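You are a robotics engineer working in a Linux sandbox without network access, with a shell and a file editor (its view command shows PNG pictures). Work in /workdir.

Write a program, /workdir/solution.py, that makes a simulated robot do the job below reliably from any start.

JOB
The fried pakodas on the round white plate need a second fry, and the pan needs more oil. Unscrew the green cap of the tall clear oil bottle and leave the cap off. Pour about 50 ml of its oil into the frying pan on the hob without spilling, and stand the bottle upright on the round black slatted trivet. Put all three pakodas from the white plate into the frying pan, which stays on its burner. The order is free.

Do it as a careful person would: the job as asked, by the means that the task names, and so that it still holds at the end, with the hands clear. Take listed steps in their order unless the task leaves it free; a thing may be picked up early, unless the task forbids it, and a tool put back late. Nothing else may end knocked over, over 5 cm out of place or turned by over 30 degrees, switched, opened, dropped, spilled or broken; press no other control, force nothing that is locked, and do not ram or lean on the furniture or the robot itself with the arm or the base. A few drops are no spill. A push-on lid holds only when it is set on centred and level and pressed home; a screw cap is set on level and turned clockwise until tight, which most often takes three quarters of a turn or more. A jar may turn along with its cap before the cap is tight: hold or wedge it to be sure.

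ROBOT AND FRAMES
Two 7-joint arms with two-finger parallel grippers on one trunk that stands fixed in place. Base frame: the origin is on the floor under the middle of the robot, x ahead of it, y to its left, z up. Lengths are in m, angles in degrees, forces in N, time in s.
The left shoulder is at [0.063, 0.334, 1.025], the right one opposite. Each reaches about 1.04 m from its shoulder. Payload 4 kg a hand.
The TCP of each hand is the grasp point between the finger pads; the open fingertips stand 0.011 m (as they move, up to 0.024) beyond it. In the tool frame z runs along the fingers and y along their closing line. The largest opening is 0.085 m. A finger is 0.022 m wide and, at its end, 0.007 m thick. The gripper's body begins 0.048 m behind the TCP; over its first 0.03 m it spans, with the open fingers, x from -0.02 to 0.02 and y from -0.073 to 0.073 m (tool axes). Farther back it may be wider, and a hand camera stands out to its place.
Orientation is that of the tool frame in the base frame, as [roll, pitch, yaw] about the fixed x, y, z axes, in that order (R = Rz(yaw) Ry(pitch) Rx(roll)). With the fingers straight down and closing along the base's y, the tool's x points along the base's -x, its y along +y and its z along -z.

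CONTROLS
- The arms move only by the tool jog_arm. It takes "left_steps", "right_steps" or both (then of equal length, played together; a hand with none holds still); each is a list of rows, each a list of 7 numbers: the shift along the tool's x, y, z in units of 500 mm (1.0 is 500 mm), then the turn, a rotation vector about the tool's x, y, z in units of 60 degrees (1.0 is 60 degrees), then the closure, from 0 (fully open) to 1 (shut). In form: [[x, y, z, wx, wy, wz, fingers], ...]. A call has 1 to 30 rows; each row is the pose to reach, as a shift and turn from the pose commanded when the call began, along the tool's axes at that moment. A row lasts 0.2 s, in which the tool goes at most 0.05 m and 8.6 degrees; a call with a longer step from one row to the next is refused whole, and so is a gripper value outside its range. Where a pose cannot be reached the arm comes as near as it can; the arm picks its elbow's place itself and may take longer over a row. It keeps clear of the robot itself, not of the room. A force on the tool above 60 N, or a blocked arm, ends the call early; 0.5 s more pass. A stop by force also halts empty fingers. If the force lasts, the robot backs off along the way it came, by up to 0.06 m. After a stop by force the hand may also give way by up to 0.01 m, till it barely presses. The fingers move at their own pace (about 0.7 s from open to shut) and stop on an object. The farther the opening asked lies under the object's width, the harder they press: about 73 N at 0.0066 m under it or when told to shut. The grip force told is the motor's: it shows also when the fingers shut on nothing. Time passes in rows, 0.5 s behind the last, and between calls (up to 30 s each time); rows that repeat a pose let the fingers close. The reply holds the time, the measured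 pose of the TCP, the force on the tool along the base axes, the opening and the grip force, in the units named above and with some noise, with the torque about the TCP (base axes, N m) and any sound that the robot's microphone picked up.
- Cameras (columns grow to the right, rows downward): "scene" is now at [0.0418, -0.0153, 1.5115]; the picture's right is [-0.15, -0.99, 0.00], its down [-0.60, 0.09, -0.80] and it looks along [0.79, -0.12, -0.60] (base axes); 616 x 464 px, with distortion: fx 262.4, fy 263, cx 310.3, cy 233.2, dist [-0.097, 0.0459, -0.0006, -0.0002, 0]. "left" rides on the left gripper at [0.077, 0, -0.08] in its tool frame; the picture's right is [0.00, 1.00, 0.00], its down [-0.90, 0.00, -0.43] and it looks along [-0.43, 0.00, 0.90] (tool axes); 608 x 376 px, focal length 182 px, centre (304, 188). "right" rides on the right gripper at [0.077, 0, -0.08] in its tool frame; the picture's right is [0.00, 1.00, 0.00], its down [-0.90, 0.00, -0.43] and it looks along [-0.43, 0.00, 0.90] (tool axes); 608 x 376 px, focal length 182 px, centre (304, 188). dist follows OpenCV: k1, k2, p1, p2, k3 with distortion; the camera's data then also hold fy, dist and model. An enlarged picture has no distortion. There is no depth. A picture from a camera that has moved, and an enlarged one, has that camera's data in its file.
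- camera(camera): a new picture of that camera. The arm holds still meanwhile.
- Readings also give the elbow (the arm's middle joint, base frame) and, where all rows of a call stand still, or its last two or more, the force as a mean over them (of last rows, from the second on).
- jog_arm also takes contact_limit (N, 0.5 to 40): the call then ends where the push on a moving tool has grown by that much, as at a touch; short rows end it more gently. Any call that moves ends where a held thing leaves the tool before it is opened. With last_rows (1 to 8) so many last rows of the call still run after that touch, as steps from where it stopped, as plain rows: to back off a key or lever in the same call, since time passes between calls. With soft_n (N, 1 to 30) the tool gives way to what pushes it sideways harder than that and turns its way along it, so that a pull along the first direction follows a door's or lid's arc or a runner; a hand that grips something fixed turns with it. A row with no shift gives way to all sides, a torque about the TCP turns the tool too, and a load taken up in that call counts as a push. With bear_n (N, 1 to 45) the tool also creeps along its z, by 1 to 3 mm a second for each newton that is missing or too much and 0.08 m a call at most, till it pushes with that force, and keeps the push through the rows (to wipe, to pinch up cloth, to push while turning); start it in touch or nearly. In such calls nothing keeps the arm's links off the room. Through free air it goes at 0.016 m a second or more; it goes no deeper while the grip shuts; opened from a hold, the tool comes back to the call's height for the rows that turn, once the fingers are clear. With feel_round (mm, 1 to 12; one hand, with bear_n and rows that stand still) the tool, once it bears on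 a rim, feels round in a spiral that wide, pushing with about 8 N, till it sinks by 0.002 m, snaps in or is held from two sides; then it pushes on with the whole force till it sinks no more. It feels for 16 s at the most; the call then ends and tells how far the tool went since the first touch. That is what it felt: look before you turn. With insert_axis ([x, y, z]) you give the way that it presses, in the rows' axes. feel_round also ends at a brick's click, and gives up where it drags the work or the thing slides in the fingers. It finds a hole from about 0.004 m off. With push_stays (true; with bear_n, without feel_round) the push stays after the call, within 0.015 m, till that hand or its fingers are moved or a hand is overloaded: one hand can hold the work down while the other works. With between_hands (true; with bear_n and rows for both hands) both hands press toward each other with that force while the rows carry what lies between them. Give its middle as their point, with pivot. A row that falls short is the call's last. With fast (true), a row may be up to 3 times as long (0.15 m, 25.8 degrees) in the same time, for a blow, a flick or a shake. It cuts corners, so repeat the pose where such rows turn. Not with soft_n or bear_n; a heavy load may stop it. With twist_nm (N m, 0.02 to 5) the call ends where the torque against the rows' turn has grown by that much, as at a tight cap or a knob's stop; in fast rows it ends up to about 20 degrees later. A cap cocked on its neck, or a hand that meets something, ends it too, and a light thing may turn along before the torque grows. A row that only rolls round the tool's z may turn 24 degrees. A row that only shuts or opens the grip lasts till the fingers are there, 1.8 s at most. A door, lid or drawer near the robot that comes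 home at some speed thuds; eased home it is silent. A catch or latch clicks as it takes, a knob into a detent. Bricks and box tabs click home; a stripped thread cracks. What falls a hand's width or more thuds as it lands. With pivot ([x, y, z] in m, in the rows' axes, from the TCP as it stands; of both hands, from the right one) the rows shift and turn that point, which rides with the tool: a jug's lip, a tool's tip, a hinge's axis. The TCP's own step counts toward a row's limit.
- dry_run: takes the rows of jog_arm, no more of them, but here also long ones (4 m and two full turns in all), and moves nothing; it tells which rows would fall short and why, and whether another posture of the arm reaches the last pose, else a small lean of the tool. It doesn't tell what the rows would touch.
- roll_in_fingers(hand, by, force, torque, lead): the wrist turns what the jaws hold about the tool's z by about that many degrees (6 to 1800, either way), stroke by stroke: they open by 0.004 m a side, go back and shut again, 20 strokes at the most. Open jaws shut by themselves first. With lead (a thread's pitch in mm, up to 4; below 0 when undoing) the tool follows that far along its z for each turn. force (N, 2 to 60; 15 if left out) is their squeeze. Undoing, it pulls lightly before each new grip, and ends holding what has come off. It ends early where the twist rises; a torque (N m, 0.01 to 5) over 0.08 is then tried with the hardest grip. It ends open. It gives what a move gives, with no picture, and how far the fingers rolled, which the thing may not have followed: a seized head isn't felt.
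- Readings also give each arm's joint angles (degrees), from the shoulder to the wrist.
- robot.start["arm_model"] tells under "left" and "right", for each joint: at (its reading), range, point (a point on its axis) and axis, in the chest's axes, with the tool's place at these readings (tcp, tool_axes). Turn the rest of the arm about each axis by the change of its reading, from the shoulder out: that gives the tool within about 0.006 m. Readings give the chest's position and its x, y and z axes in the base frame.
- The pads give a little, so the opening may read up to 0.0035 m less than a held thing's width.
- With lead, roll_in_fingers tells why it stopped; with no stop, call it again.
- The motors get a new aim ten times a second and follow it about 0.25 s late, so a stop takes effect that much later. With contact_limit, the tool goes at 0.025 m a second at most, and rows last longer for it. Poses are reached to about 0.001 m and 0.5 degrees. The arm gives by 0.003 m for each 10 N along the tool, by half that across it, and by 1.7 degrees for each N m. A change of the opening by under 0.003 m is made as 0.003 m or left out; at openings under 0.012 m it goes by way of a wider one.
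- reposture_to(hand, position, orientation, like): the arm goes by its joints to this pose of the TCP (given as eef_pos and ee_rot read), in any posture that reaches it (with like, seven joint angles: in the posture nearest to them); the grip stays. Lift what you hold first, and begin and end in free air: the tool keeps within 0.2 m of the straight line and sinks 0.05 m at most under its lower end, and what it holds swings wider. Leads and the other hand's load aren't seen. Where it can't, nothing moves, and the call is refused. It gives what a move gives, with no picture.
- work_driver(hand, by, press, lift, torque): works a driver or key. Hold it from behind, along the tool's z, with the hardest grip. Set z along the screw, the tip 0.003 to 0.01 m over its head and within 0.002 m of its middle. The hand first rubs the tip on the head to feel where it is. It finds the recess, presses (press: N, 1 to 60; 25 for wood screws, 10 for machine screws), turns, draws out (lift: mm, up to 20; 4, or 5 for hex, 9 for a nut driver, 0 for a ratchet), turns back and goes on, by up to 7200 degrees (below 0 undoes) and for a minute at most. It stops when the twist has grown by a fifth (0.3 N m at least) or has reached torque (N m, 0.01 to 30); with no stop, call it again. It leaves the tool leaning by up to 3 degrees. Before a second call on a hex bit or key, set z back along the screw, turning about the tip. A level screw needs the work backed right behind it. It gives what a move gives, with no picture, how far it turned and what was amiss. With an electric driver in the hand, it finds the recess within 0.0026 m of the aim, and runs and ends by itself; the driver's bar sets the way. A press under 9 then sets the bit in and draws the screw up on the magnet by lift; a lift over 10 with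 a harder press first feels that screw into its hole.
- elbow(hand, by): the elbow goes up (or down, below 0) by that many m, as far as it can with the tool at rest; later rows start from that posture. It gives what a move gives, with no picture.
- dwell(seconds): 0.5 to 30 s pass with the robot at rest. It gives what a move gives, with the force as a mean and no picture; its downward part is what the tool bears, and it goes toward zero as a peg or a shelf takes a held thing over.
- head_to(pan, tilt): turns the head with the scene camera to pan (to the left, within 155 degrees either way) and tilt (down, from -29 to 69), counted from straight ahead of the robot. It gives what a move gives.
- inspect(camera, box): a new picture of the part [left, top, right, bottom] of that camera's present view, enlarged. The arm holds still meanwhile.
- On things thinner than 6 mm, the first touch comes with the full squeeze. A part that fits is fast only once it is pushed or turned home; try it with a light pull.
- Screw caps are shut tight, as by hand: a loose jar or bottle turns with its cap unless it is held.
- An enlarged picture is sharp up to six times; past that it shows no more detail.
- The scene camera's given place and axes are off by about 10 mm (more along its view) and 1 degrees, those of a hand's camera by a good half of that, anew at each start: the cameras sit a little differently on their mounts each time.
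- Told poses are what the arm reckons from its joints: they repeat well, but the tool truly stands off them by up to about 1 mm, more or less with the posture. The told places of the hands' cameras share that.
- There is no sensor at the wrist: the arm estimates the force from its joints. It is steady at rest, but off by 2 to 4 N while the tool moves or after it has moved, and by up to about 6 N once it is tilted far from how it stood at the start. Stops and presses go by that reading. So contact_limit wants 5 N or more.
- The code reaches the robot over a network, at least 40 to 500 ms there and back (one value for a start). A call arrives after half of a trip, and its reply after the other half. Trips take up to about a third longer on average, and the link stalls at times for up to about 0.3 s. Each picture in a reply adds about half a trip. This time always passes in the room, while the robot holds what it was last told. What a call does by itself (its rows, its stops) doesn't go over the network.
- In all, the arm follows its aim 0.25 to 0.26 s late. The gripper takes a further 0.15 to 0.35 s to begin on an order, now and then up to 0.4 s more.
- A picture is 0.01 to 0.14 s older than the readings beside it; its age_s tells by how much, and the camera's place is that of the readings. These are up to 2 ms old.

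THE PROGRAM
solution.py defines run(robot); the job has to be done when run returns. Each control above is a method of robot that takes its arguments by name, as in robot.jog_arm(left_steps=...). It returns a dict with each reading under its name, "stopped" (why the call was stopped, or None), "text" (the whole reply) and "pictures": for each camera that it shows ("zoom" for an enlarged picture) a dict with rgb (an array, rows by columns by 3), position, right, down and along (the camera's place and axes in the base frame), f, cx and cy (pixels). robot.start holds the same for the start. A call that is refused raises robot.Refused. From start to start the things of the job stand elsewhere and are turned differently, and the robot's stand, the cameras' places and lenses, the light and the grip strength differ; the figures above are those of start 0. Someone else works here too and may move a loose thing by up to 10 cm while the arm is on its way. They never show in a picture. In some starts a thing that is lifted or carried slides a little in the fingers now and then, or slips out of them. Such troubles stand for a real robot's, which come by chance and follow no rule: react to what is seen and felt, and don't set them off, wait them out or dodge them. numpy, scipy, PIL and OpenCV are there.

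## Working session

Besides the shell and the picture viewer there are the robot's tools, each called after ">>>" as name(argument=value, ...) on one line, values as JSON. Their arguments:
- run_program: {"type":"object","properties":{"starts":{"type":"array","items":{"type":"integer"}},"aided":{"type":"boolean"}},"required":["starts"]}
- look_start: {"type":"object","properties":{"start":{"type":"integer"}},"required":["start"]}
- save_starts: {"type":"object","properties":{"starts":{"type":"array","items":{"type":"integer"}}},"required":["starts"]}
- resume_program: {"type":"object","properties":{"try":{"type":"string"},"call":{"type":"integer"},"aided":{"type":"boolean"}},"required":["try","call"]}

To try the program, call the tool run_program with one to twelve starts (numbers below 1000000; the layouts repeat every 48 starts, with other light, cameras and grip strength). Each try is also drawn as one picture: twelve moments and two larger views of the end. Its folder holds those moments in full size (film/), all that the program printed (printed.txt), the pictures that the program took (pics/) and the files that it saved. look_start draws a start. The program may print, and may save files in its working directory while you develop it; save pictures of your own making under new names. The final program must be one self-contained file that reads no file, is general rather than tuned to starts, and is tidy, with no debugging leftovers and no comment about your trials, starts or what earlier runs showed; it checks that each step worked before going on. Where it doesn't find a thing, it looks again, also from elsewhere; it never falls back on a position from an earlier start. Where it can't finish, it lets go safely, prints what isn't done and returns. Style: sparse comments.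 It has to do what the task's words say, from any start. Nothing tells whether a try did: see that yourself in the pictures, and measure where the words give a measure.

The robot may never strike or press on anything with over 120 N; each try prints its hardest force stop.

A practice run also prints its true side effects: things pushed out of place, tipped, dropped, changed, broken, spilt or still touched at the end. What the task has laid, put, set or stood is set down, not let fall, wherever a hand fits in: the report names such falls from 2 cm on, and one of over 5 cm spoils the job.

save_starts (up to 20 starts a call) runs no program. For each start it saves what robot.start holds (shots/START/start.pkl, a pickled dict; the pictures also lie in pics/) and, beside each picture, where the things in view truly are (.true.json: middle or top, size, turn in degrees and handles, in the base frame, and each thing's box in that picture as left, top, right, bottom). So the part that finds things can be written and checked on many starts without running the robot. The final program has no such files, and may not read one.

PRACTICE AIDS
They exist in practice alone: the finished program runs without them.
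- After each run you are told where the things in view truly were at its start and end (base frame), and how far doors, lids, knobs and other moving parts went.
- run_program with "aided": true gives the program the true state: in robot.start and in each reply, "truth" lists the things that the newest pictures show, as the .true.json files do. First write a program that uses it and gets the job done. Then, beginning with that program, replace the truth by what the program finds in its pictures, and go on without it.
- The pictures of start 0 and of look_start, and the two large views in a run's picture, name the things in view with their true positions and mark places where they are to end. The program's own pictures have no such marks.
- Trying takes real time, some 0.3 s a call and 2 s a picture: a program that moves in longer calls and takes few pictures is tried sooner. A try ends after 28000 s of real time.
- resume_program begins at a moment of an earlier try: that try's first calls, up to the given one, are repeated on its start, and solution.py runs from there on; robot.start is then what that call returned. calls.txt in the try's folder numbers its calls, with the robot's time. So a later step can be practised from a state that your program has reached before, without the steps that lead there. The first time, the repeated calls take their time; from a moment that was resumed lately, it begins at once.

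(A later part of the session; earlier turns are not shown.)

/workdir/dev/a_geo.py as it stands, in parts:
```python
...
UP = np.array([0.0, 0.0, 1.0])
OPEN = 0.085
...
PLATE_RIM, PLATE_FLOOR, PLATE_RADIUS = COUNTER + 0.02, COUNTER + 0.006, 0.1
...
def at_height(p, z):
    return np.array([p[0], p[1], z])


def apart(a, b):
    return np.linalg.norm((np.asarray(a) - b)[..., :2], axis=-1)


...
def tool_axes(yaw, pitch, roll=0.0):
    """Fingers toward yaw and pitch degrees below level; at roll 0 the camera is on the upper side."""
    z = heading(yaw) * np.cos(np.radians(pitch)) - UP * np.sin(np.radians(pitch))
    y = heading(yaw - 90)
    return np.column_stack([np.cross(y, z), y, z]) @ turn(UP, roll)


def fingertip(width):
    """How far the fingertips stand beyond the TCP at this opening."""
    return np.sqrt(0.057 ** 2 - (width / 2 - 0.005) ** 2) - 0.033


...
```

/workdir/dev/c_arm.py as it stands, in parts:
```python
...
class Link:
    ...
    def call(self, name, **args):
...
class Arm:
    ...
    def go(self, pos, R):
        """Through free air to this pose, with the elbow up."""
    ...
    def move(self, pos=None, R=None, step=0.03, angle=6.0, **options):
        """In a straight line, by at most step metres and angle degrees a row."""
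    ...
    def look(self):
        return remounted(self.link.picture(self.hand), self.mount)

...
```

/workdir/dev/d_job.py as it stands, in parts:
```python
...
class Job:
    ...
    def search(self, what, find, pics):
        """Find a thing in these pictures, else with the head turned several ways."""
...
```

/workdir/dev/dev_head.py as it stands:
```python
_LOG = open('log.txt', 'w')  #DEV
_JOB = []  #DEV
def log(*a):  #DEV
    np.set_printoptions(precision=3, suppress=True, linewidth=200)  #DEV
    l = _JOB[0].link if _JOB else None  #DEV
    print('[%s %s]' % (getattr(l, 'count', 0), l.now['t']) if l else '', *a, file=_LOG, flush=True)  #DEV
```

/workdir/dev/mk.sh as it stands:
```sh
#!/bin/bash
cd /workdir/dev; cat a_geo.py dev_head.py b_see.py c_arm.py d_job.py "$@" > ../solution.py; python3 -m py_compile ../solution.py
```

View /workdir/runs/028_start63/film.png

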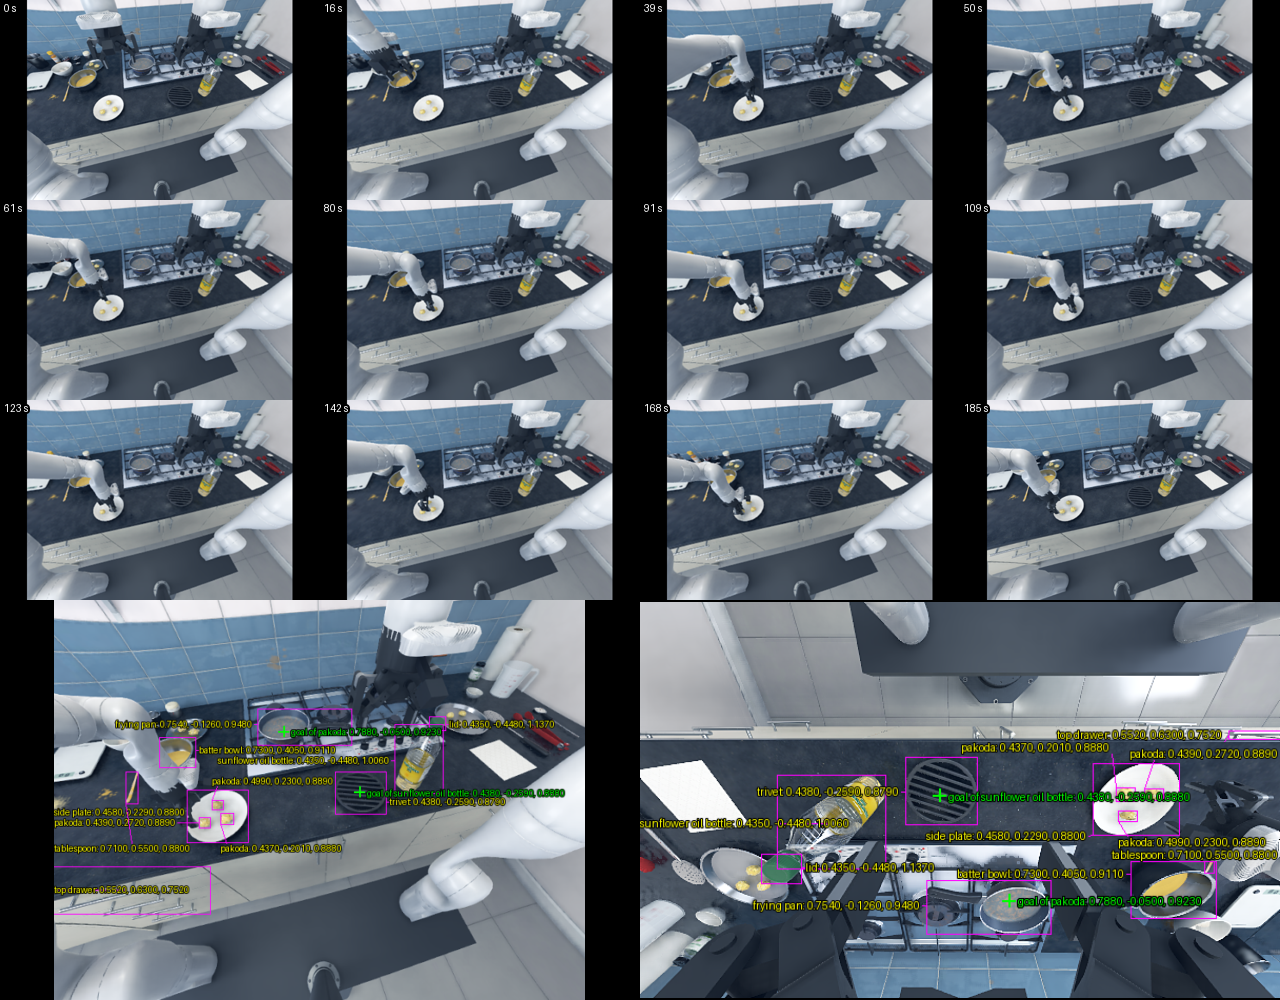

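```bash
cd /workdir/dev; ls ../runs/018_*/pour.pkl; cat > e19.py <<'E'


def run(robot):
    import traceback
    job = Job(robot); _JOB.append(job)
    arm = job.left
    rng = np.random.default_rng(list(__import__('os').urandom(4)))
    def close(c, wide):
        arm.asked = (1 - c) * OPEN
        t = job.link.now['t']
        rows = ([[0.0] * 6 + [float(c - 0.06)]] if wide else []) + [[0.0] * 6 + [float(c)]]
        job.link.call('jog_arm', left_steps=rows)
        return [round(job.link.now['t'] - t, 1), round(arm.width * 1000, 1), arm.squeeze]
    def rest():
        job.link.call('dwell', seconds=0.5)
        return [round(arm.width * 1000, 1), arm.squeeze]
    lumps = [np.array(t['centre']) for t in job.link.truth['pakoda']]
    lumps = [lumps[i] for i in rng.permutation(3)]
    near = lambda lump: min(job.link.truth['pakoda'], key=lambda t: apart(t['centre'], lump))
    try:
        for k, (lump, until) in enumerate(zip(lumps, (100, 190, 280))):
            R = tool_axes(-90, 90)
            if k == 0:
                arm.go(lump + 0.1 * UP, R)
            arm.asked = 0.042
            arm.move(at_height(arm.pos, lump[2] + 0.05))
            arm.move(lump + 0.05 * UP, R)
            log('NEW', k, (lump - job.link.truth['side plate'][0]['centre'])[:2] * 1000)
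            level, ref, i = 62, None, 0
            while job.link.now['t'] < until:
                if i % 2 == 0:
                    arm.look(); t = near(lump); lump = np.array(t['centre']); yaw = t['yaw']
                i += 1
                R = tool_axes(yaw + rng.uniform(-4, 16), 90)
                arm.asked = 0.039
                home = at_height(lump, PLATE_FLOOR + 0.002 + fingertip(0.028)) + rng.uniform(-0.001, 0.001) * R[:, 1]
                arm.move(home, R, step=0.01, angle=8)
                off = float(rng.choice([0.2, 0.8]))
                seq = []
                for n in range(level, 75):
                    a = close((n + off) / 100, bool(seq))
                    b = rest() if a[2] > 0.7 or abs(a[1] - arm.asked * 1000) > 1.2 else None
                    seq.append((n, a, b))
                    if b and a[2] + b[1] > 2.2 and b[1] > 0.7: break
                arm.move(home + 0.012 * UP, R, step=0.004)
                up = [round(arm.width * 1000, 1), arm.squeeze]
                arm.look(); dz = near(lump)['centre'][2] - lump[2]
                log('SEARCH', off, seq, '|', up, '|', round(dz * 1000))
                arm.move(home, R, step=0.004)
                if n >= 71: break
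                level = max(62, n - 2)
        arm.asked = 0.042
        arm.move(arm.pos + 0.0005 * UP)
        arm.move(arm.pos + 0.05 * UP)
    except Exception:
        log(traceback.format_exc())
E
cat > cyc3.py <<'E'
import re,sys,glob
for f in sorted(glob.glob(f'/workdir/runs/{sys.argv[1]}_start*/log.txt')):
    s=f.split('start')[1].split('/')[0]; line=''
    for l in open(f):
        if 'NEW' in l:
            if line: print(line)
            line=f'{s} '+l.split('NEW')[1].strip()[2:].replace(' ','')+':'
        m=re.search(r'SEARCH (\S+) (.*) \| (.*) \| (\S+)',l)
        if m:
            seq=eval(m[2]); up=eval(m[3]); n,a,b=seq[-1]
            line+=f" {'a' if m[1]=='0.2' else 'b'}{n}:{(b or a[1:])[0]}/{(b or a[1:])[1]}"+(f'>{up[1]}' if abs(up[1]-(b or a[1:])[1])>1.2 else '')+('' if int(m[4])>8 else f' DROP{m[4]}')
            if n>=71 or any(x[1][2]>12 or x[1][1]>34 for x in seq): line+=' '+str([x for x in seq if x[0]<71 and (x[2] or x[1][0]>2.2)]).replace(' ','')
        if 'Trace' in l: print(l)
    print(line)
E
./mk.sh e19.py
```

```text
ls: cannot access '../runs/018_*/pour.pkl': No such file or directory
```

>>> run_program(starts=[15,63,21,103,69,5,3,102,111,33], aided=true)

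```text
start 15: the program ran to its end; ended at 294 s after 181 calls; force stops 0; side effects: pakoda broken; pakoda broken; picture: runs/029_start15/film.png
truly, at the start (base frame, m): sunflower oil bottle middle [0.435, -0.448, 1.006], turned -157.0 degrees; frying pan middle [0.754, -0.126, 0.948], turned -114.0 degrees; trivet top [0.438, -0.259, 0.888], turned -110.0 degrees; pakoda middle [0.435, 0.27, 0.889], turned -90.0 degrees; pakoda middle [0.435, 0.19, 0.888], turned -90.0 degrees; pakoda middle [0.5, 0.23, 0.889], turned -90.0 degrees; lid middle [0.435, -0.448, 1.137], turned -156.0 degrees; trivet middle [0.438, -0.259, 0.879], turned -110.0 degrees; side plate middle [0.46, 0.23, 0.88], turned -90.0 degrees
truly, at the end (base frame, m): sunflower oil bottle middle [0.435, -0.448, 1.006], turned -157.0 degrees; frying pan middle [0.754, -0.126, 0.948], turned -114.0 degrees; trivet top [0.438, -0.259, 0.888], turned -110.0 degrees; pakoda middle [0.444, 0.274, 0.889], turned -62.0 degrees; pakoda middle [0.431, 0.215, 0.888], turned -51.0 degrees; pakoda middle [0.501, 0.23, 0.889], turned -80.0 degrees; side plate middle [0.46, 0.23, 0.88], turned -90.0 degrees; lid middle [0.435, -0.448, 1.137], turned -156.0 degrees; batter bowl middle [0.73, 0.405, 0.911], turned -90.0 degrees; large burner crown middle [0.776, -0.037, 0.895], turned -90.0 degrees; trivet middle [0.438, -0.259, 0.879], turned -110.0 degrees; tablespoon middle [0.71, 0.55, 0.88], turned -8.0 degrees
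truly, parts that move: left hob cupboard door turns from 0 (shut) to 108 (open) degrees: 0 at the start, 0 to 0 on the way, 0 at the end; top drawer slides from 0 (shut) to 475 (open) mm: 0 at the start, 0 to 0 on the way, 0 at the end

start 63: the program ran to its end; ended at 242 s after 164 calls; force stops 0; side effects: pakoda broken; pakoda broken; picture: runs/029_start63/film.png
truly, at the start (base frame, m): sunflower oil bottle middle [0.435, -0.448, 1.006], turned -157.0 degrees; frying pan middle [0.754, -0.126, 0.948], turned -114.0 degrees; trivet top [0.438, -0.259, 0.888], turned -110.0 degrees; pakoda middle [0.435, 0.27, 0.889], turned -90.0 degrees; pakoda middle [0.435, 0.19, 0.888], turned -90.0 degrees; pakoda middle [0.5, 0.23, 0.889], turned -90.0 degrees; lid middle [0.435, -0.448, 1.137], turned -156.0 degrees; trivet middle [0.438, -0.259, 0.879], turned -110.0 degrees; side plate middle [0.46, 0.23, 0.88], turned -90.0 degrees
truly, at the end (base frame, m): sunflower oil bottle middle [0.435, -0.448, 1.006], turned -157.0 degrees; frying pan middle [0.754, -0.126, 0.948], turned -114.0 degrees; trivet top [0.438, -0.259, 0.888], turned -110.0 degrees; pakoda middle [0.471, 0.258, 0.889], turned -80.0 degrees; pakoda middle [0.432, 0.205, 0.888], turned -69.0 degrees; pakoda middle [0.507, 0.223, 0.889], turned -75.0 degrees; side plate middle [0.46, 0.23, 0.88], turned -90.0 degrees; lid middle [0.435, -0.448, 1.137], turned -156.0 degrees; batter bowl middle [0.73, 0.405, 0.911], turned -90.0 degrees; trivet middle [0.438, -0.259, 0.879], turned -110.0 degrees; large burner crown middle [0.776, -0.037, 0.895], turned -90.0 degrees
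truly, parts that move: top drawer slides from 0 (shut) to 475 (open) mm: 0 at the start, 0 to 0 on the way, 0 at the end; left hob cupboard door turns from 0 (shut) to 108 (open) degrees: 0 at the start, 0 to 0 on the way, 0 at the end

start 21: the program ran to its end; ended at 270 s after 198 calls; force stops 0; side effects: pakoda broken; picture: runs/029_start21/film.png
truly, at the start (base frame, m): sunflower oil bottle middle [0.346, -0.367, 1.006], turned 167.0 degrees; frying pan middle [0.754, -0.176, 0.948], turned -114.0 degrees; trivet top [0.452, -0.158, 0.888], turned -174.0 degrees; pakoda middle [0.435, 0.22, 0.889], turned -90.0 degrees; pakoda middle [0.435, 0.14, 0.888], turned -90.0 degrees; pakoda middle [0.5, 0.18, 0.889], turned -90.0 degrees; lid middle [0.346, -0.367, 1.137], turned 167.0 degrees; trivet middle [0.452, -0.158, 0.879], turned -174.0 degrees; side plate middle [0.46, 0.18, 0.88], turned -90.0 degrees
truly, at the end (base frame, m): sunflower oil bottle middle [0.346, -0.367, 1.006], turned 167.0 degrees; frying pan middle [0.754, -0.176, 0.948], turned -114.0 degrees; trivet top [0.452, -0.158, 0.888], turned -174.0 degrees; pakoda middle [0.435, 0.229, 0.889], turned -71.0 degrees; pakoda middle [0.417, 0.176, 0.888], turned -52.0 degrees; pakoda middle [0.495, 0.186, 0.889], turned -74.0 degrees; side plate middle [0.458, 0.18, 0.88], turned -89.0 degrees; lid middle [0.346, -0.367, 1.137], turned 167.0 degrees; batter bowl middle [0.73, 0.355, 0.911], turned -90.0 degrees; trivet middle [0.452, -0.158, 0.879], turned -174.0 degrees; tablespoon middle [0.71, 0.5, 0.88], turned -8.0 degrees; top drawer middle [0.552, 0.58, 0.752], slid to 0.0 (shut 0.0, open 0.475)
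truly, parts that move: top drawer slides from 0 (shut) to 475 (open) mm: 0 at the start, 0 to 0 on the way, 0 at the end; left hob cupboard door turns from 0 (shut) to 108 (open) degrees: 0 at the start, 0 to 0 on the way, 0 at the end

start 103: the program ran to its end; ended at 287 s after 198 calls; force stops 0; side effects: pakoda broken; picture: runs/029_start103/film.png
truly, at the start (base frame, m): sunflower oil bottle middle [0.509, -0.381, 1.006], turned 179.0 degrees; frying pan middle [0.754, -0.126, 0.948], turned -114.0 degrees; trivet top [0.483, -0.07, 0.888], turned 155.0 degrees; pakoda middle [0.435, 0.27, 0.889], turned -90.0 degrees; pakoda middle [0.435, 0.19, 0.888], turned -90.0 degrees; pakoda middle [0.5, 0.23, 0.889], turned -90.0 degrees; lid middle [0.509, -0.381, 1.137], turned 179.0 degrees; side plate middle [0.46, 0.23, 0.88], turned -90.0 degrees; trivet middle [0.483, -0.07, 0.879], turned 155.0 degrees
truly, at the end (base frame, m): sunflower oil bottle middle [0.509, -0.381, 1.006], turned 179.0 degrees; frying pan middle [0.754, -0.126, 0.948], turned -114.0 degrees; trivet top [0.483, -0.07, 0.888], turned 155.0 degrees; pakoda middle [0.432, 0.284, 0.889], turned -57.0 degrees; pakoda middle [0.419, 0.217, 0.888], turned -50.0 degrees; pakoda middle [0.491, 0.234, 0.889], turned -94.0 degrees; side plate middle [0.453, 0.233, 0.88], turned -89.0 degrees; lid middle [0.509, -0.381, 1.137], turned 179.0 degrees; batter bowl middle [0.73, 0.405, 0.911], turned -90.0 degrees; trivet middle [0.483, -0.07, 0.879], turned 155.0 degrees; top drawer middle [0.552, 0.63, 0.752], slid to 0.0 (shut 0.0, open 0.475); tablespoon middle [0.71, 0.55, 0.88], turned -8.0 degrees
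truly, parts that move: left hob cupboard door turns from 0 (shut) to 108 (open) degrees: 0 at the start, 0 to 0 on the way, 0 at the end; top drawer slides from 0 (shut) to 475 (open) mm: 0 at the start, 0 to 0 on the way, 0 at the end

start 69: the program ran to its end; ended at 285 s after 224 calls; force stops 0; side effects: pakoda was let fall 3 cm into its place; picture: runs/029_start69/film.png
truly, at the start (base frame, m): sunflower oil bottle middle [0.346, -0.367, 1.006], turned 167.0 degrees; frying pan middle [0.754, -0.176, 0.948], turned -114.0 degrees; trivet top [0.452, -0.158, 0.888], turned -174.0 degrees; pakoda middle [0.435, 0.22, 0.889], turned -90.0 degrees; pakoda middle [0.435, 0.14, 0.888], turned -90.0 degrees; pakoda middle [0.5, 0.18, 0.889], turned -90.0 degrees; lid middle [0.346, -0.367, 1.137], turned 167.0 degrees; side plate middle [0.46, 0.18, 0.88], turned -90.0 degrees; trivet middle [0.452, -0.158, 0.879], turned -174.0 degrees
truly, at the end (base frame, m): sunflower oil bottle middle [0.346, -0.367, 1.006], turned 167.0 degrees; frying pan middle [0.754, -0.176, 0.948], turned -114.0 degrees; trivet top [0.452, -0.158, 0.888], turned -174.0 degrees; pakoda middle [0.431, 0.23, 0.889], turned -69.0 degrees; pakoda middle [0.428, 0.158, 0.888], turned -55.0 degrees; pakoda middle [0.497, 0.187, 0.889], turned -87.0 degrees; side plate middle [0.457, 0.181, 0.88], turned -87.0 degrees; lid middle [0.346, -0.367, 1.137], turned 167.0 degrees; batter bowl middle [0.73, 0.355, 0.911], turned -90.0 degrees; trivet middle [0.452, -0.158, 0.879], turned -174.0 degrees; top drawer middle [0.552, 0.58, 0.752], slid to 0.0 (shut 0.0, open 0.475); tablespoon middle [0.71, 0.5, 0.88], turned -8.0 degrees
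truly, parts that move: top drawer slides from 0 (shut) to 475 (open) mm: 0 at the start, 0 to 0 on the way, 0 at the end; left hob cupboard door turns from 0 (shut) to 108 (open) degrees: 0 at the start, 0 to 0 on the way, 0 at the end

start 5: the program ran to its end; ended at 287 s after 217 calls; force stops 0; side effects: pakoda broken; pakoda broken; picture: runs/029_start5/film.png
truly, at the start (base frame, m): sunflower oil bottle middle [0.549, -0.44, 1.006], turned 31.0 degrees; frying pan middle [0.804, -0.176, 0.948], turned -114.0 degrees; trivet top [0.514, -0.198, 0.888], turned 71.0 degrees; pakoda middle [0.485, 0.22, 0.889], turned -90.0 degrees; pakoda middle [0.485, 0.14, 0.888], turned -90.0 degrees; pakoda middle [0.55, 0.18, 0.889], turned -90.0 degrees; lid middle [0.549, -0.44, 1.137], turned 31.0 degrees; side plate middle [0.51, 0.18, 0.88], turned -90.0 degrees
truly, at the end (base frame, m): sunflower oil bottle middle [0.549, -0.44, 1.006], turned 31.0 degrees; frying pan middle [0.804, -0.176, 0.948], turned -114.0 degrees; trivet top [0.514, -0.198, 0.888], turned 71.0 degrees; pakoda middle [0.482, 0.227, 0.889], turned -52.0 degrees; pakoda middle [0.473, 0.159, 0.888], turned -58.0 degrees; pakoda middle [0.549, 0.174, 0.889], turned -114.0 degrees; side plate middle [0.508, 0.179, 0.88], turned -90.0 degrees; batter bowl middle [0.78, 0.355, 0.911], turned -90.0 degrees; lid middle [0.549, -0.44, 1.137], turned 31.0 degrees; top drawer middle [0.602, 0.58, 0.752], slid to 0.0 (shut 0.0, open 0.475); tablespoon middle [0.76, 0.5, 0.88], turned -8.0 degrees; trivet middle [0.514, -0.198, 0.879], turned 71.0 degrees
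truly, parts that move: top drawer slides from 0 (shut) to 475 (open) mm: 0 at the start, 0 to 0 on the way, 0 at the end; left hob cupboard door turns from 0 (shut) to 108 (open) degrees: 0 at the start, 0 to 0 on the way, 0 at the end

start 3: the program ran to its end; ended at 284 s after 197 calls; force stops 0; side effects: none; picture: runs/029_start3/film.png
truly, at the start (base frame, m): sunflower oil bottle middle [0.415, -0.327, 1.006], turned -111.0 degrees; frying pan middle [0.804, -0.126, 0.948], turned -114.0 degrees; trivet top [0.547, -0.062, 0.888], turned -119.0 degrees; pakoda middle [0.485, 0.27, 0.889], turned -90.0 degrees; pakoda middle [0.485, 0.19, 0.888], turned -90.0 degrees; pakoda middle [0.55, 0.23, 0.889], turned -90.0 degrees; lid middle [0.415, -0.327, 1.137], turned -111.0 degrees; side plate middle [0.51, 0.23, 0.88], turned -90.0 degrees; trivet middle [0.547, -0.062, 0.879], turned -119.0 degrees
truly, at the end (base frame, m): sunflower oil bottle middle [0.415, -0.327, 1.006], turned -111.0 degrees; frying pan middle [0.804, -0.126, 0.948], turned -114.0 degrees; trivet top [0.547, -0.062, 0.888], turned -119.0 degrees; pakoda middle [0.483, 0.277, 0.889], turned -52.0 degrees; pakoda middle [0.473, 0.215, 0.888], turned -40.0 degrees; pakoda middle [0.549, 0.234, 0.889], turned -97.0 degrees; side plate middle [0.51, 0.23, 0.88], turned -90.0 degrees; lid middle [0.415, -0.327, 1.137], turned -111.0 degrees; batter bowl middle [0.78, 0.405, 0.911], turned -90.0 degrees; trivet middle [0.547, -0.062, 0.879], turned -119.0 degrees; large burner crown middle [0.826, -0.037, 0.895], turned -90.0 degrees; tablespoon middle [0.76, 0.55, 0.88], turned -8.0 degrees; top drawer middle [0.602, 0.63, 0.752], slid to 0.0 (shut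 0.0, open 0.475)
truly, parts that move: left hob cupboard door turns from 0 (shut) to 108 (open) degrees: 0 at the start, 0 to 0 on the way, 0 at the end; top drawer slides from 0 (shut) to 475 (open) mm: 0 at the start, 0 to 0 on the way, 0 at the end

start 102: the program ran to its end; ended at 287 s after 191 calls; force stops 0; side effects: pakoda broken; picture: runs/029_start102/film.png
truly, at the start (base frame, m): sunflower oil bottle middle [0.647, -0.511, 1.006], turned -68.0 degrees; frying pan middle [0.854, -0.176, 0.948], turned -114.0 degrees; trivet top [0.595, -0.267, 0.888], turned -177.0 degrees; pakoda middle [0.535, 0.22, 0.889], turned -90.0 degrees; pakoda middle [0.535, 0.14, 0.888], turned -90.0 degrees; pakoda middle [0.6, 0.18, 0.889], turned -90.0 degrees; lid middle [0.647, -0.511, 1.137], turned -68.0 degrees; side plate middle [0.56, 0.18, 0.88], turned -90.0 degrees
truly, at the end (base frame, m): sunflower oil bottle middle [0.647, -0.511, 1.006], turned -68.0 degrees; frying pan middle [0.854, -0.176, 0.948], turned -114.0 degrees; trivet top [0.595, -0.267, 0.888], turned -177.0 degrees; pakoda middle [0.533, 0.224, 0.889], turned -72.0 degrees; pakoda middle [0.536, 0.155, 0.888], turned -75.0 degrees; pakoda middle [0.598, 0.185, 0.889], turned -99.0 degrees; side plate middle [0.557, 0.181, 0.88], turned -88.0 degrees; batter bowl middle [0.83, 0.355, 0.911], turned -90.0 degrees; large burner crown middle [0.876, -0.087, 0.895], turned -90.0 degrees; tablespoon middle [0.81, 0.5, 0.88], turned -8.0 degrees; lid middle [0.647, -0.511, 1.137], turned -68.0 degrees; top drawer middle [0.652, 0.58, 0.752], slid to 0.0 (shut 0.0, open 0.475)
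truly, parts that move: top drawer slides from 0 (shut) to 475 (open) mm: 0 at the start, 0 to 0 on the way, 0 at the end; left hob cupboard door turns from 0 (shut) to 108 (open) degrees: 0 at the start, 0 to 0 on the way, 0 at the end

start 111: the program ran to its end; ended at 289 s after 219 calls; force stops 0; side effects: none; picture: runs/029_start111/film.png
truly, at the start (base frame, m): sunflower oil bottle middle [0.435, -0.448, 1.006], turned -157.0 degrees; frying pan middle [0.754, -0.126, 0.948], turned -114.0 degrees; trivet top [0.438, -0.259, 0.888], turned -110.0 degrees; pakoda middle [0.435, 0.27, 0.889], turned -90.0 degrees; pakoda middle [0.435, 0.19, 0.888], turned -90.0 degrees; pakoda middle [0.5, 0.23, 0.889], turned -90.0 degrees; lid middle [0.435, -0.448, 1.137], turned -157.0 degrees; trivet middle [0.438, -0.259, 0.879], turned -110.0 degrees; side plate middle [0.46, 0.23, 0.88], turned -90.0 degrees
truly, at the end (base frame, m): sunflower oil bottle middle [0.435, -0.448, 1.006], turned -157.0 degrees; frying pan middle [0.754, -0.126, 0.948], turned -114.0 degrees; trivet top [0.438, -0.259, 0.888], turned -110.0 degrees; pakoda middle [0.435, 0.278, 0.889], turned -71.0 degrees; pakoda middle [0.428, 0.219, 0.888], turned -76.0 degrees; pakoda middle [0.499, 0.228, 0.889], turned -91.0 degrees; side plate middle [0.458, 0.23, 0.88], turned -91.0 degrees; lid middle [0.435, -0.448, 1.137], turned -157.0 degrees; batter bowl middle [0.73, 0.405, 0.911], turned -90.0 degrees; trivet middle [0.438, -0.259, 0.879], turned -110.0 degrees; large burner crown middle [0.776, -0.037, 0.895], turned -90.0 degrees
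truly, parts that move: top drawer slides from 0 (shut) to 475 (open) mm: 0 at the start, 0 to 0 on the way, 0 at the end; left hob cupboard door turns from 0 (shut) to 108 (open) degrees: 0 at the start, 0 to 0 on the way, 0 at the end

start 33: the program ran to its end; ended at 286 s after 207 calls; force stops 0; side effects: none; picture: runs/029_start33/film.png
truly, at the start (base frame, m): sunflower oil bottle middle [0.355, -0.407, 1.006], turned 57.0 degrees; frying pan middle [0.754, -0.076, 0.948], turned -114.0 degrees; trivet top [0.476, -0.221, 0.888], turned 21.0 degrees; pakoda middle [0.435, 0.32, 0.889], turned -90.0 degrees; pakoda middle [0.435, 0.24, 0.888], turned -90.0 degrees; pakoda middle [0.5, 0.28, 0.889], turned -90.0 degrees; lid middle [0.355, -0.407, 1.137], turned 57.0 degrees; trivet middle [0.476, -0.221, 0.879], turned 21.0 degrees; side plate middle [0.46, 0.28, 0.88], turned -90.0 degrees
truly, at the end (base frame, m): sunflower oil bottle middle [0.355, -0.407, 1.006], turned 57.0 degrees; frying pan middle [0.754, -0.076, 0.948], turned -114.0 degrees; trivet top [0.476, -0.221, 0.888], turned 21.0 degrees; pakoda middle [0.434, 0.34, 0.889], turned -82.0 degrees; pakoda middle [0.418, 0.279, 0.888], turned -43.0 degrees; pakoda middle [0.489, 0.291, 0.889], turned -88.0 degrees; side plate middle [0.449, 0.287, 0.88], turned -83.0 degrees; lid middle [0.355, -0.407, 1.137], turned 57.0 degrees; batter bowl middle [0.73, 0.455, 0.911], turned -90.0 degrees; trivet middle [0.476, -0.221, 0.879], turned 21.0 degrees; top drawer middle [0.552, 0.68, 0.752], slid to 0.0 (shut 0.0, open 0.475); tablespoon middle [0.71, 0.6, 0.88], turned -8.0 degrees
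truly, parts that move: top drawer slides from 0 (shut) to 475 (open) mm: 0 at the start, 0 to 0 on the way, 0 at the end; left hob cupboard door turns from 0 (shut) to 108 (open) degrees: 0 at the start, 0 to 0 on the way, 0 at the end
```

```bash
cd /workdir/dev; python3 cyc3.py 029 | cut -c1-420
```

```text
102 [-25.40.]: a68:27.6/2.4 b68:27.6/2.5 a68:27.6/2.7 a68:27.6/2.1 b67:26.8/7.0 a68:27.6/2.0 a68:27.6/2.1
102 [-22.-41.]: a68:27.6/2.5 b67:27.6/2.2 b67:27.6/2.0 a68:27.6/3.0 a68:27.6/11.7 b66:28.9/1.6
102 [43.-1.]: b66:28.9/2.5 b66:29.6/3.7 b66:28.3/2.3 a70:25.6/2.2 b69:26.0/1.6 a71:25.2/4.1 []
103 [-25.-40.]: b67:26.9/9.4 b67:27.1/7.7 a67:27.6/3.3 a68:27.6/8.9>1.1 DROP0 [(67,[6.1,28.3,0.1],None),(68,[1.6,26.0,19.4],[27.6,8.9])] a67:27.1/9.0 b65:28.1/4.0>0.1 DROP-3 a68:27.6/2.2
103 [41.1.]: a70:25.5/2.8 a70:26.0/1.2 b70:25.5/2.4 b69:26.0/1.6 a70:26.0/1.7 a70:26.0/1.5
103 [-24.41.]: b67:27.6/1.9 a68:27.6/2.9 b67:27.6/1.8 a68:27.6/2.3 a68:28.1/1.7 a67:27.1/3.9 b67:27.6/2.3
111 [40.0.]: a66:29.3/1.2 b66:28.8/2.7 a66:29.3/1.3 b66:28.8/3.1 a67:28.8/2.4 a67:28.8/2.2 a66:29.3/1.4 b66:29.3/1.6 a67:28.8/3.8
111 [-25.40.]: a68:27.6/3.2 b67:27.6/1.7 b67:28.1/1.4 a68:27.6/2.1 a66:27.6/2.3 b67:27.6/1.6 a66:27.6/2.6
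111 [-24.-41.]: b66:28.8/1.9 a68:27.6/2.8 b67:28.1/1.9 a67:28.1/1.3 b67:27.1/7.4 b66:28.8/1.8 b67:27.6/2.3
15 [-25.-40.]: a67:28.0/1.5 b67:24.0/33.7>0.1 DROP0 a71:24.8/2.9 [(66,[1.9,28.8,0.8],[28.8,0.2]),(70,[1.8,25.2,0.9],[25.2,0.3])]
15 [-25.40.]: a66:27.6/2.4 a68:27.6/2.2 a70:26.0/2.9 b70:25.6/2.7 a70:25.6/2.2 a70:25.2/7.4 a73:22.8/8.7 [(70,[2.5,25.6,0.3],None)]
15 [40.0.]: b66:28.8/2.4 b66:29.2/1.7 b65:29.2/1.6 a67:28.0/8.1 b66:28.4/5.0 b66:28.8/2.5 a66:29.2/1.4
21 [40.0.]: b66:28.9/2.1 b66:29.2/0.9 b66:28.9/2.4 a66:29.2/1.6 b66:29.2/1.4 b66:28.9/3.0 a66:29.2/1.6 b66:28.9/2.9
21 [-25.-40.]: b67:26.9/10.9 a68:27.2/6.6 b67:27.2/6.3 a67:27.5/3.0 a67:27.9/1.2 DROP8 b74:21.1/0.0 DROP-3 []
21 [-24.40.]: b68:26.5/11.0 a68:27.2/2.4 b67:27.5/2.1 b68:27.5/2.0 a73:22.8/8.3 [(69,[1.6,23.5,49.3],[25.8,0.1])]
3 [-25.-40.]: a68:27.6/2.5 a68:27.6/2.7 a66:29.6/0.9 DROP-2 a68:27.6/2.0 b67:27.6/1.2 a68:27.6/1.9 b67:27.6/2.0 a68:27.6/2.7
3 [-25.40.]: a68:27.6/1.5 a69:27.2/1.8 b68:27.2/3.6 b68:27.2/3.6 a68:27.6/1.9 b68:27.6/3.5
3 [40.0.]: a66:29.1/0.9 a66:29.1/2.3 a67:28.8/2.3 a66:29.1/2.0 a66:29.1/1.5 a67:28.8/1.9
33 [40.0.]: b66:28.9/2.6 a66:28.9/1.8 a66:29.2/1.8 b64:30.5/1.3 DROP-1 a66:29.2/1.9 b65:29.2/1.1 b66:28.9/2.5 a66:29.2/1.5
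33 [-25.-40.]: b67:27.3/4.4 a68:28.1/1.4 a67:28.1/1.5 a68:27.5/3.1 b67:27.3/5.3 a68:27.3/4.9 a68:27.3/6.0>4.7
33 [-25.40.]: a68:27.5/2.2 b67:27.5/1.7 a68:27.5/2.1 b67:27.5/1.2 a68:27.5/2.9 a68:28.1/2.7
5 [40.0.]: b66:28.8/2.5 b65:30.0/1.2 b67:28.3/4.0 a70:25.2/1.3 b70:25.2/2.0 a73:22.8/0.8 []
5 [-25.-40.]: b67:27.6/1.9 a70:24.4/3.9 a70:24.8/1.7 b70:24.0/9.5 [(69,[1.9,35.2,0.0],[26.0,0.0]),(70,[1.6,24.0,9.0],[24.0,9.5])] b69:26.0/1.6 a70:26.0/1.6 a69:25.6/4.0 a70:24.8/1.7 a71:24.8/2.5 []
5 [-24.41.]: a68:27.6/2.2 a69:27.1/4.4 b68:27.1/3.2 a68:27.6/2.1 b67:28.1/1.0 a68:27.6/1.9
63 [40.0.]: a66:29.2/0.8 a66:29.2/1.7 a67:28.8/3.3 b66:29.2/2.0 a67:28.8/3.6 b66:28.0/8.2 b66:28.8/2.1 b66:28.8/2.6
63 [-25.40.]: b68:27.6/3.1 a68:28.0/1.1 b68:27.2/3.7 b74:21.2/13.7 [(67,[2.1,28.0,0.9],[28.0,0.4])]
63 [-25.-40.]: a67:27.2/4.1>1.8 b70:23.6/7.7 a72:24.4/1.8 []
69 [40.0.]: a66:29.2/2.3 a66:29.2/1.3 b66:28.8/2.3 a66:29.2/1.2 b66:29.2/1.8 a66:29.2/2.1 a66:29.2/1.2 b66:28.8/2.6 a67:28.8/3.3
69 [-25.-40.]: b67:27.6/2.6 b68:27.2/6.5 b67:27.6/3.2 b67:28.0/1.6 b67:28.4/2.8 a68:27.2/5.8
69 [-25.40.]: a68:27.6/2.8 a68:27.6/1.6 b67:27.6/1.3 b67:27.6/1.7 a69:27.2/3.4>4.7 a68:27.6/2.9 a68:27.6/1.6 b68:27.2/4.0
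```

```bash
cd /workdir; ls; ls dev; find /workdir/runs -name '*.pkl' | head -20; ls runs | tail -50; wc -l dev/*.py
```

```text
__pycache__
crop.py
dev
mont.py
pics
runs
shots
solution.py
start0
tab.py
a_geo.py
b_see.py
c_arm.py
cyc.py
cyc2.py
cyc3.py
d_job.py
data.py
dev_head.py
e10.py
e11.py
e12.py
e13.py
e14.py
e15.py
e16.py
e17.py
e18.py
e19.py
e9.py
griplog.sh
lib.py
mk.sh
mock.py
old
t5.py
t6.py
t7.py
t8.py
t9.py
/workdir/runs/017_start33/pour.pkl
/workdir/runs/017_start18/pour.pkl
/workdir/runs/017_start47/pour.pkl
/workdir/runs/017_start2/pour.pkl
/workdir/runs/017_start26/pour.pkl
/workdir/runs/017_start45/pour.pkl
/workdir/runs/017_start1/pour.pkl
/workdir/runs/017_start40/pour.pkl
/workdir/runs/017_start8/pour.pkl
/workdir/runs/017_start24/pour.pkl
/workdir/runs/017_start3/pour.pkl
/workdir/runs/017_start5/pour.pkl
024_start5
024_start6
025_start15
025_start18
025_start21
025_start24
025_start33
025_start36
025_start5
025_start6
026_start15
026_start18
026_start21
026_start24
026_start33
026_start36
026_start5
026_start6
027_start10
027_start100
027_start101
027_start102
027_start103
027_start15
027_start21
027_start3
027_start63
027_start69
028_start100
028_start102
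028_start103
028_start111
028_start15
028_start21
028_start3
028_start33
028_start5
028_start55
028_start63
028_start69
029_start102
029_start103
029_start111
029_start15
029_start21
029_start3
029_start33
029_start5
029_start63
029_start69
  126 dev/a_geo.py
  292 dev/b_see.py
  152 dev/c_arm.py
   15 dev/cyc.py
   14 dev/cyc2.py
   14 dev/cyc3.py
  469 dev/d_job.py
   19 dev/data.py
    6 dev/dev_head.py
   19 dev/e10.py
   44 dev/e11.py
   48 dev/e12.py
  107 dev/e13.py
   55 dev/e14.py
   60 dev/e15.py
   48 dev/e16.py
   50 dev/e17.py
   44 dev/e18.py
   56 dev/e19.py
   24 dev/e9.py
    7 dev/lib.py
  145 dev/mock.py
   17 dev/t5.py
    6 dev/t6.py
    9 dev/t7.py
   35 dev/t8.py
    6 dev/t9.py
 1887 total
```

```bash
cd /workdir/dev; cat a_geo.py; cat dev_head.py; cat mk.sh
```

```text
"""Put three pakodas in the pan, uncap the oil bottle, pour 50 ml and stand the bottle on the trivet.

The left hand moves the pakodas and holds the bottle; the right hand works the cap and watches.
"""
from itertools import product

import cv2
import numpy as np
from scipy.optimize import least_squares, minimize
from scipy.spatial.transform import Rotation as Rot

UP = np.array([0.0, 0.0, 1.0])
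OPEN = 0.085

# Heights and sizes (m)
COUNTER = 0.87
GRATE = COUNTER + 0.046
BOTTLE_HEIGHT, BOTTLE_HALF, MOUTH_RADIUS, LABEL_TOP = 0.273, 0.0395, 0.0135, 0.136
CAP_TOP, CAP_HEIGHT, CAP_RADIUS = 0.276, 0.018, 0.0183
TRIVET_TOP, TRIVET_RADIUS, SLAT_PITCH = COUNTER + 0.018, 0.09, 0.0205
PLATE_RIM, PLATE_FLOOR, PLATE_RADIUS = COUNTER + 0.02, COUNTER + 0.006, 0.1
PAN_RIM, PAN_FLOOR, PAN_RADIUS = COUNTER + 0.091, COUNTER + 0.05, 0.101
PAKODA_HALF = 0.0125

# Where to search: x from, x to, y from, y to
WORKTOP = (0.2, 0.8, -0.8, 0.55)
HOB = (0.6, 1.1, -0.4, 0.3)


class Unfinished(Exception):
    pass


# ---------------------------------------------------------------- geometry

def unit(v):
    v = np.asarray(v, float)
    return v / np.linalg.norm(v, axis=-1, keepdims=True)


def turn(axis, deg):
    x, y, z = axis / np.linalg.norm(axis)
    k = np.array([[0, -z, y], [z, 0, -x], [-y, x, 0]])
    a = np.radians(deg)
    return np.eye(3) + np.sin(a) * k + (1 - np.cos(a)) * k @ k


def heading(deg):
    return np.array([np.cos(np.radians(deg)), np.sin(np.radians(deg)), 0.0])


def bearing(v):
    return np.degrees(np.arctan2(v[1], v[0]))


def wrap(deg, period=360):
    return (deg + period / 2) % period - period / 2


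def at_height(p, z):
    return np.array([p[0], p[1], z])


def apart(a, b):
    return np.linalg.norm((np.asarray(a) - b)[..., :2], axis=-1)


def around(p, half):
    return p[0] - half, p[0] + half, p[1] - half, p[1] + half


def tool_axes(yaw, pitch, roll=0.0):
    """Fingers toward yaw and pitch degrees below level; at roll 0 the camera is on the upper side."""
    z = heading(yaw) * np.cos(np.radians(pitch)) - UP * np.sin(np.radians(pitch))
    y = heading(yaw - 90)
    return np.column_stack([np.cross(y, z), y, z]) @ turn(UP, roll)


def fingertip(width):
    """How far the fingertips stand beyond the TCP at this opening."""
    return np.sqrt(0.057 ** 2 - (width / 2 - 0.005) ** 2) - 0.033


class Chain:
    def __init__(self, model, chest, chest_axes):
        axes = np.array(chest_axes, float).T
        self.at = np.array(model['at'], float)
        low, high = np.array(model['range'], float).T
        self.low, self.high = low + [6, 6, 6, 22, 6, 4, 6], high - [6, 6, 6, 5, 6, 4, 6]
        self.point = np.array(model['point']) @ axes.T + chest
        self.axis = np.array(model['axis']) @ axes.T
        self.tcp = axes @ model['tcp'] + chest
        self.axes = axes @ np.array(model['tool_axes']).T
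        self.shoulder = self.point[1]

    def forward(self, q):
        R, t, points, axes = np.eye(3), np.zeros(3), [], []
        for p, a, change in zip(self.point, self.axis, q - self.at):
            points.append(R @ p + t)
            axes.append(R @ a)
            step = turn(a, change)
            t = t + R @ (p - step @ p)
            R = R @ step
        return R @ self.tcp + t, R @ self.axes, np.array(points), np.array(axes)

    def posture(self, pos, R):
        """Joint angles for this pose with the elbow up and a margin to every limit, or None."""
        wrist = pos - R[:, 2] * np.linalg.norm(self.tcp - self.point[5]) - self.shoulder
        if not 0.25 < np.linalg.norm(wrist) < 0.73:
            return None
        steep = R[2, 2] < -0.5
        q = np.array([bearing(wrist) * self.axis[0, 2], 30, 0, 90, 0, 70 if steep else -60, 0])
        for i in range(70):
            p, Q, points, axes = self.forward(q)
            miss = np.r_[pos - p, 0.3 * Rot.from_matrix(R @ Q.T).as_rotvec()]
            if i > 20 and np.linalg.norm(miss) < 5e-4:
                return q
            J = np.vstack([np.cross(axes, p - points).T, 0.3 * axes.T])
            inverse = J.T @ np.linalg.inv(J @ J.T + 1e-4 * np.eye(6))
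            step = np.degrees(inverse @ miss)
            if i < 20:
                step -= 0.4 * q[2] * (np.eye(7) - inverse @ J)[:, 2]
            q = np.clip(q + step / max(1, np.abs(step).max() / 20), self.low, self.high)
        return None


_LOG = open('log.txt', 'w')  #DEV
_JOB = []  #DEV
def log(*a):  #DEV
    np.set_printoptions(precision=3, suppress=True, linewidth=200)  #DEV
    l = _JOB[0].link if _JOB else None  #DEV
    print('[%s %s]' % (getattr(l, 'count', 0), l.now['t']) if l else '', *a, file=_LOG, flush=True)  #DEV
#!/bin/bash
cd /workdir/dev; cat a_geo.py dev_head.py b_see.py c_arm.py d_job.py "$@" > ../solution.py; python3 -m py_compile ../solution.py
```

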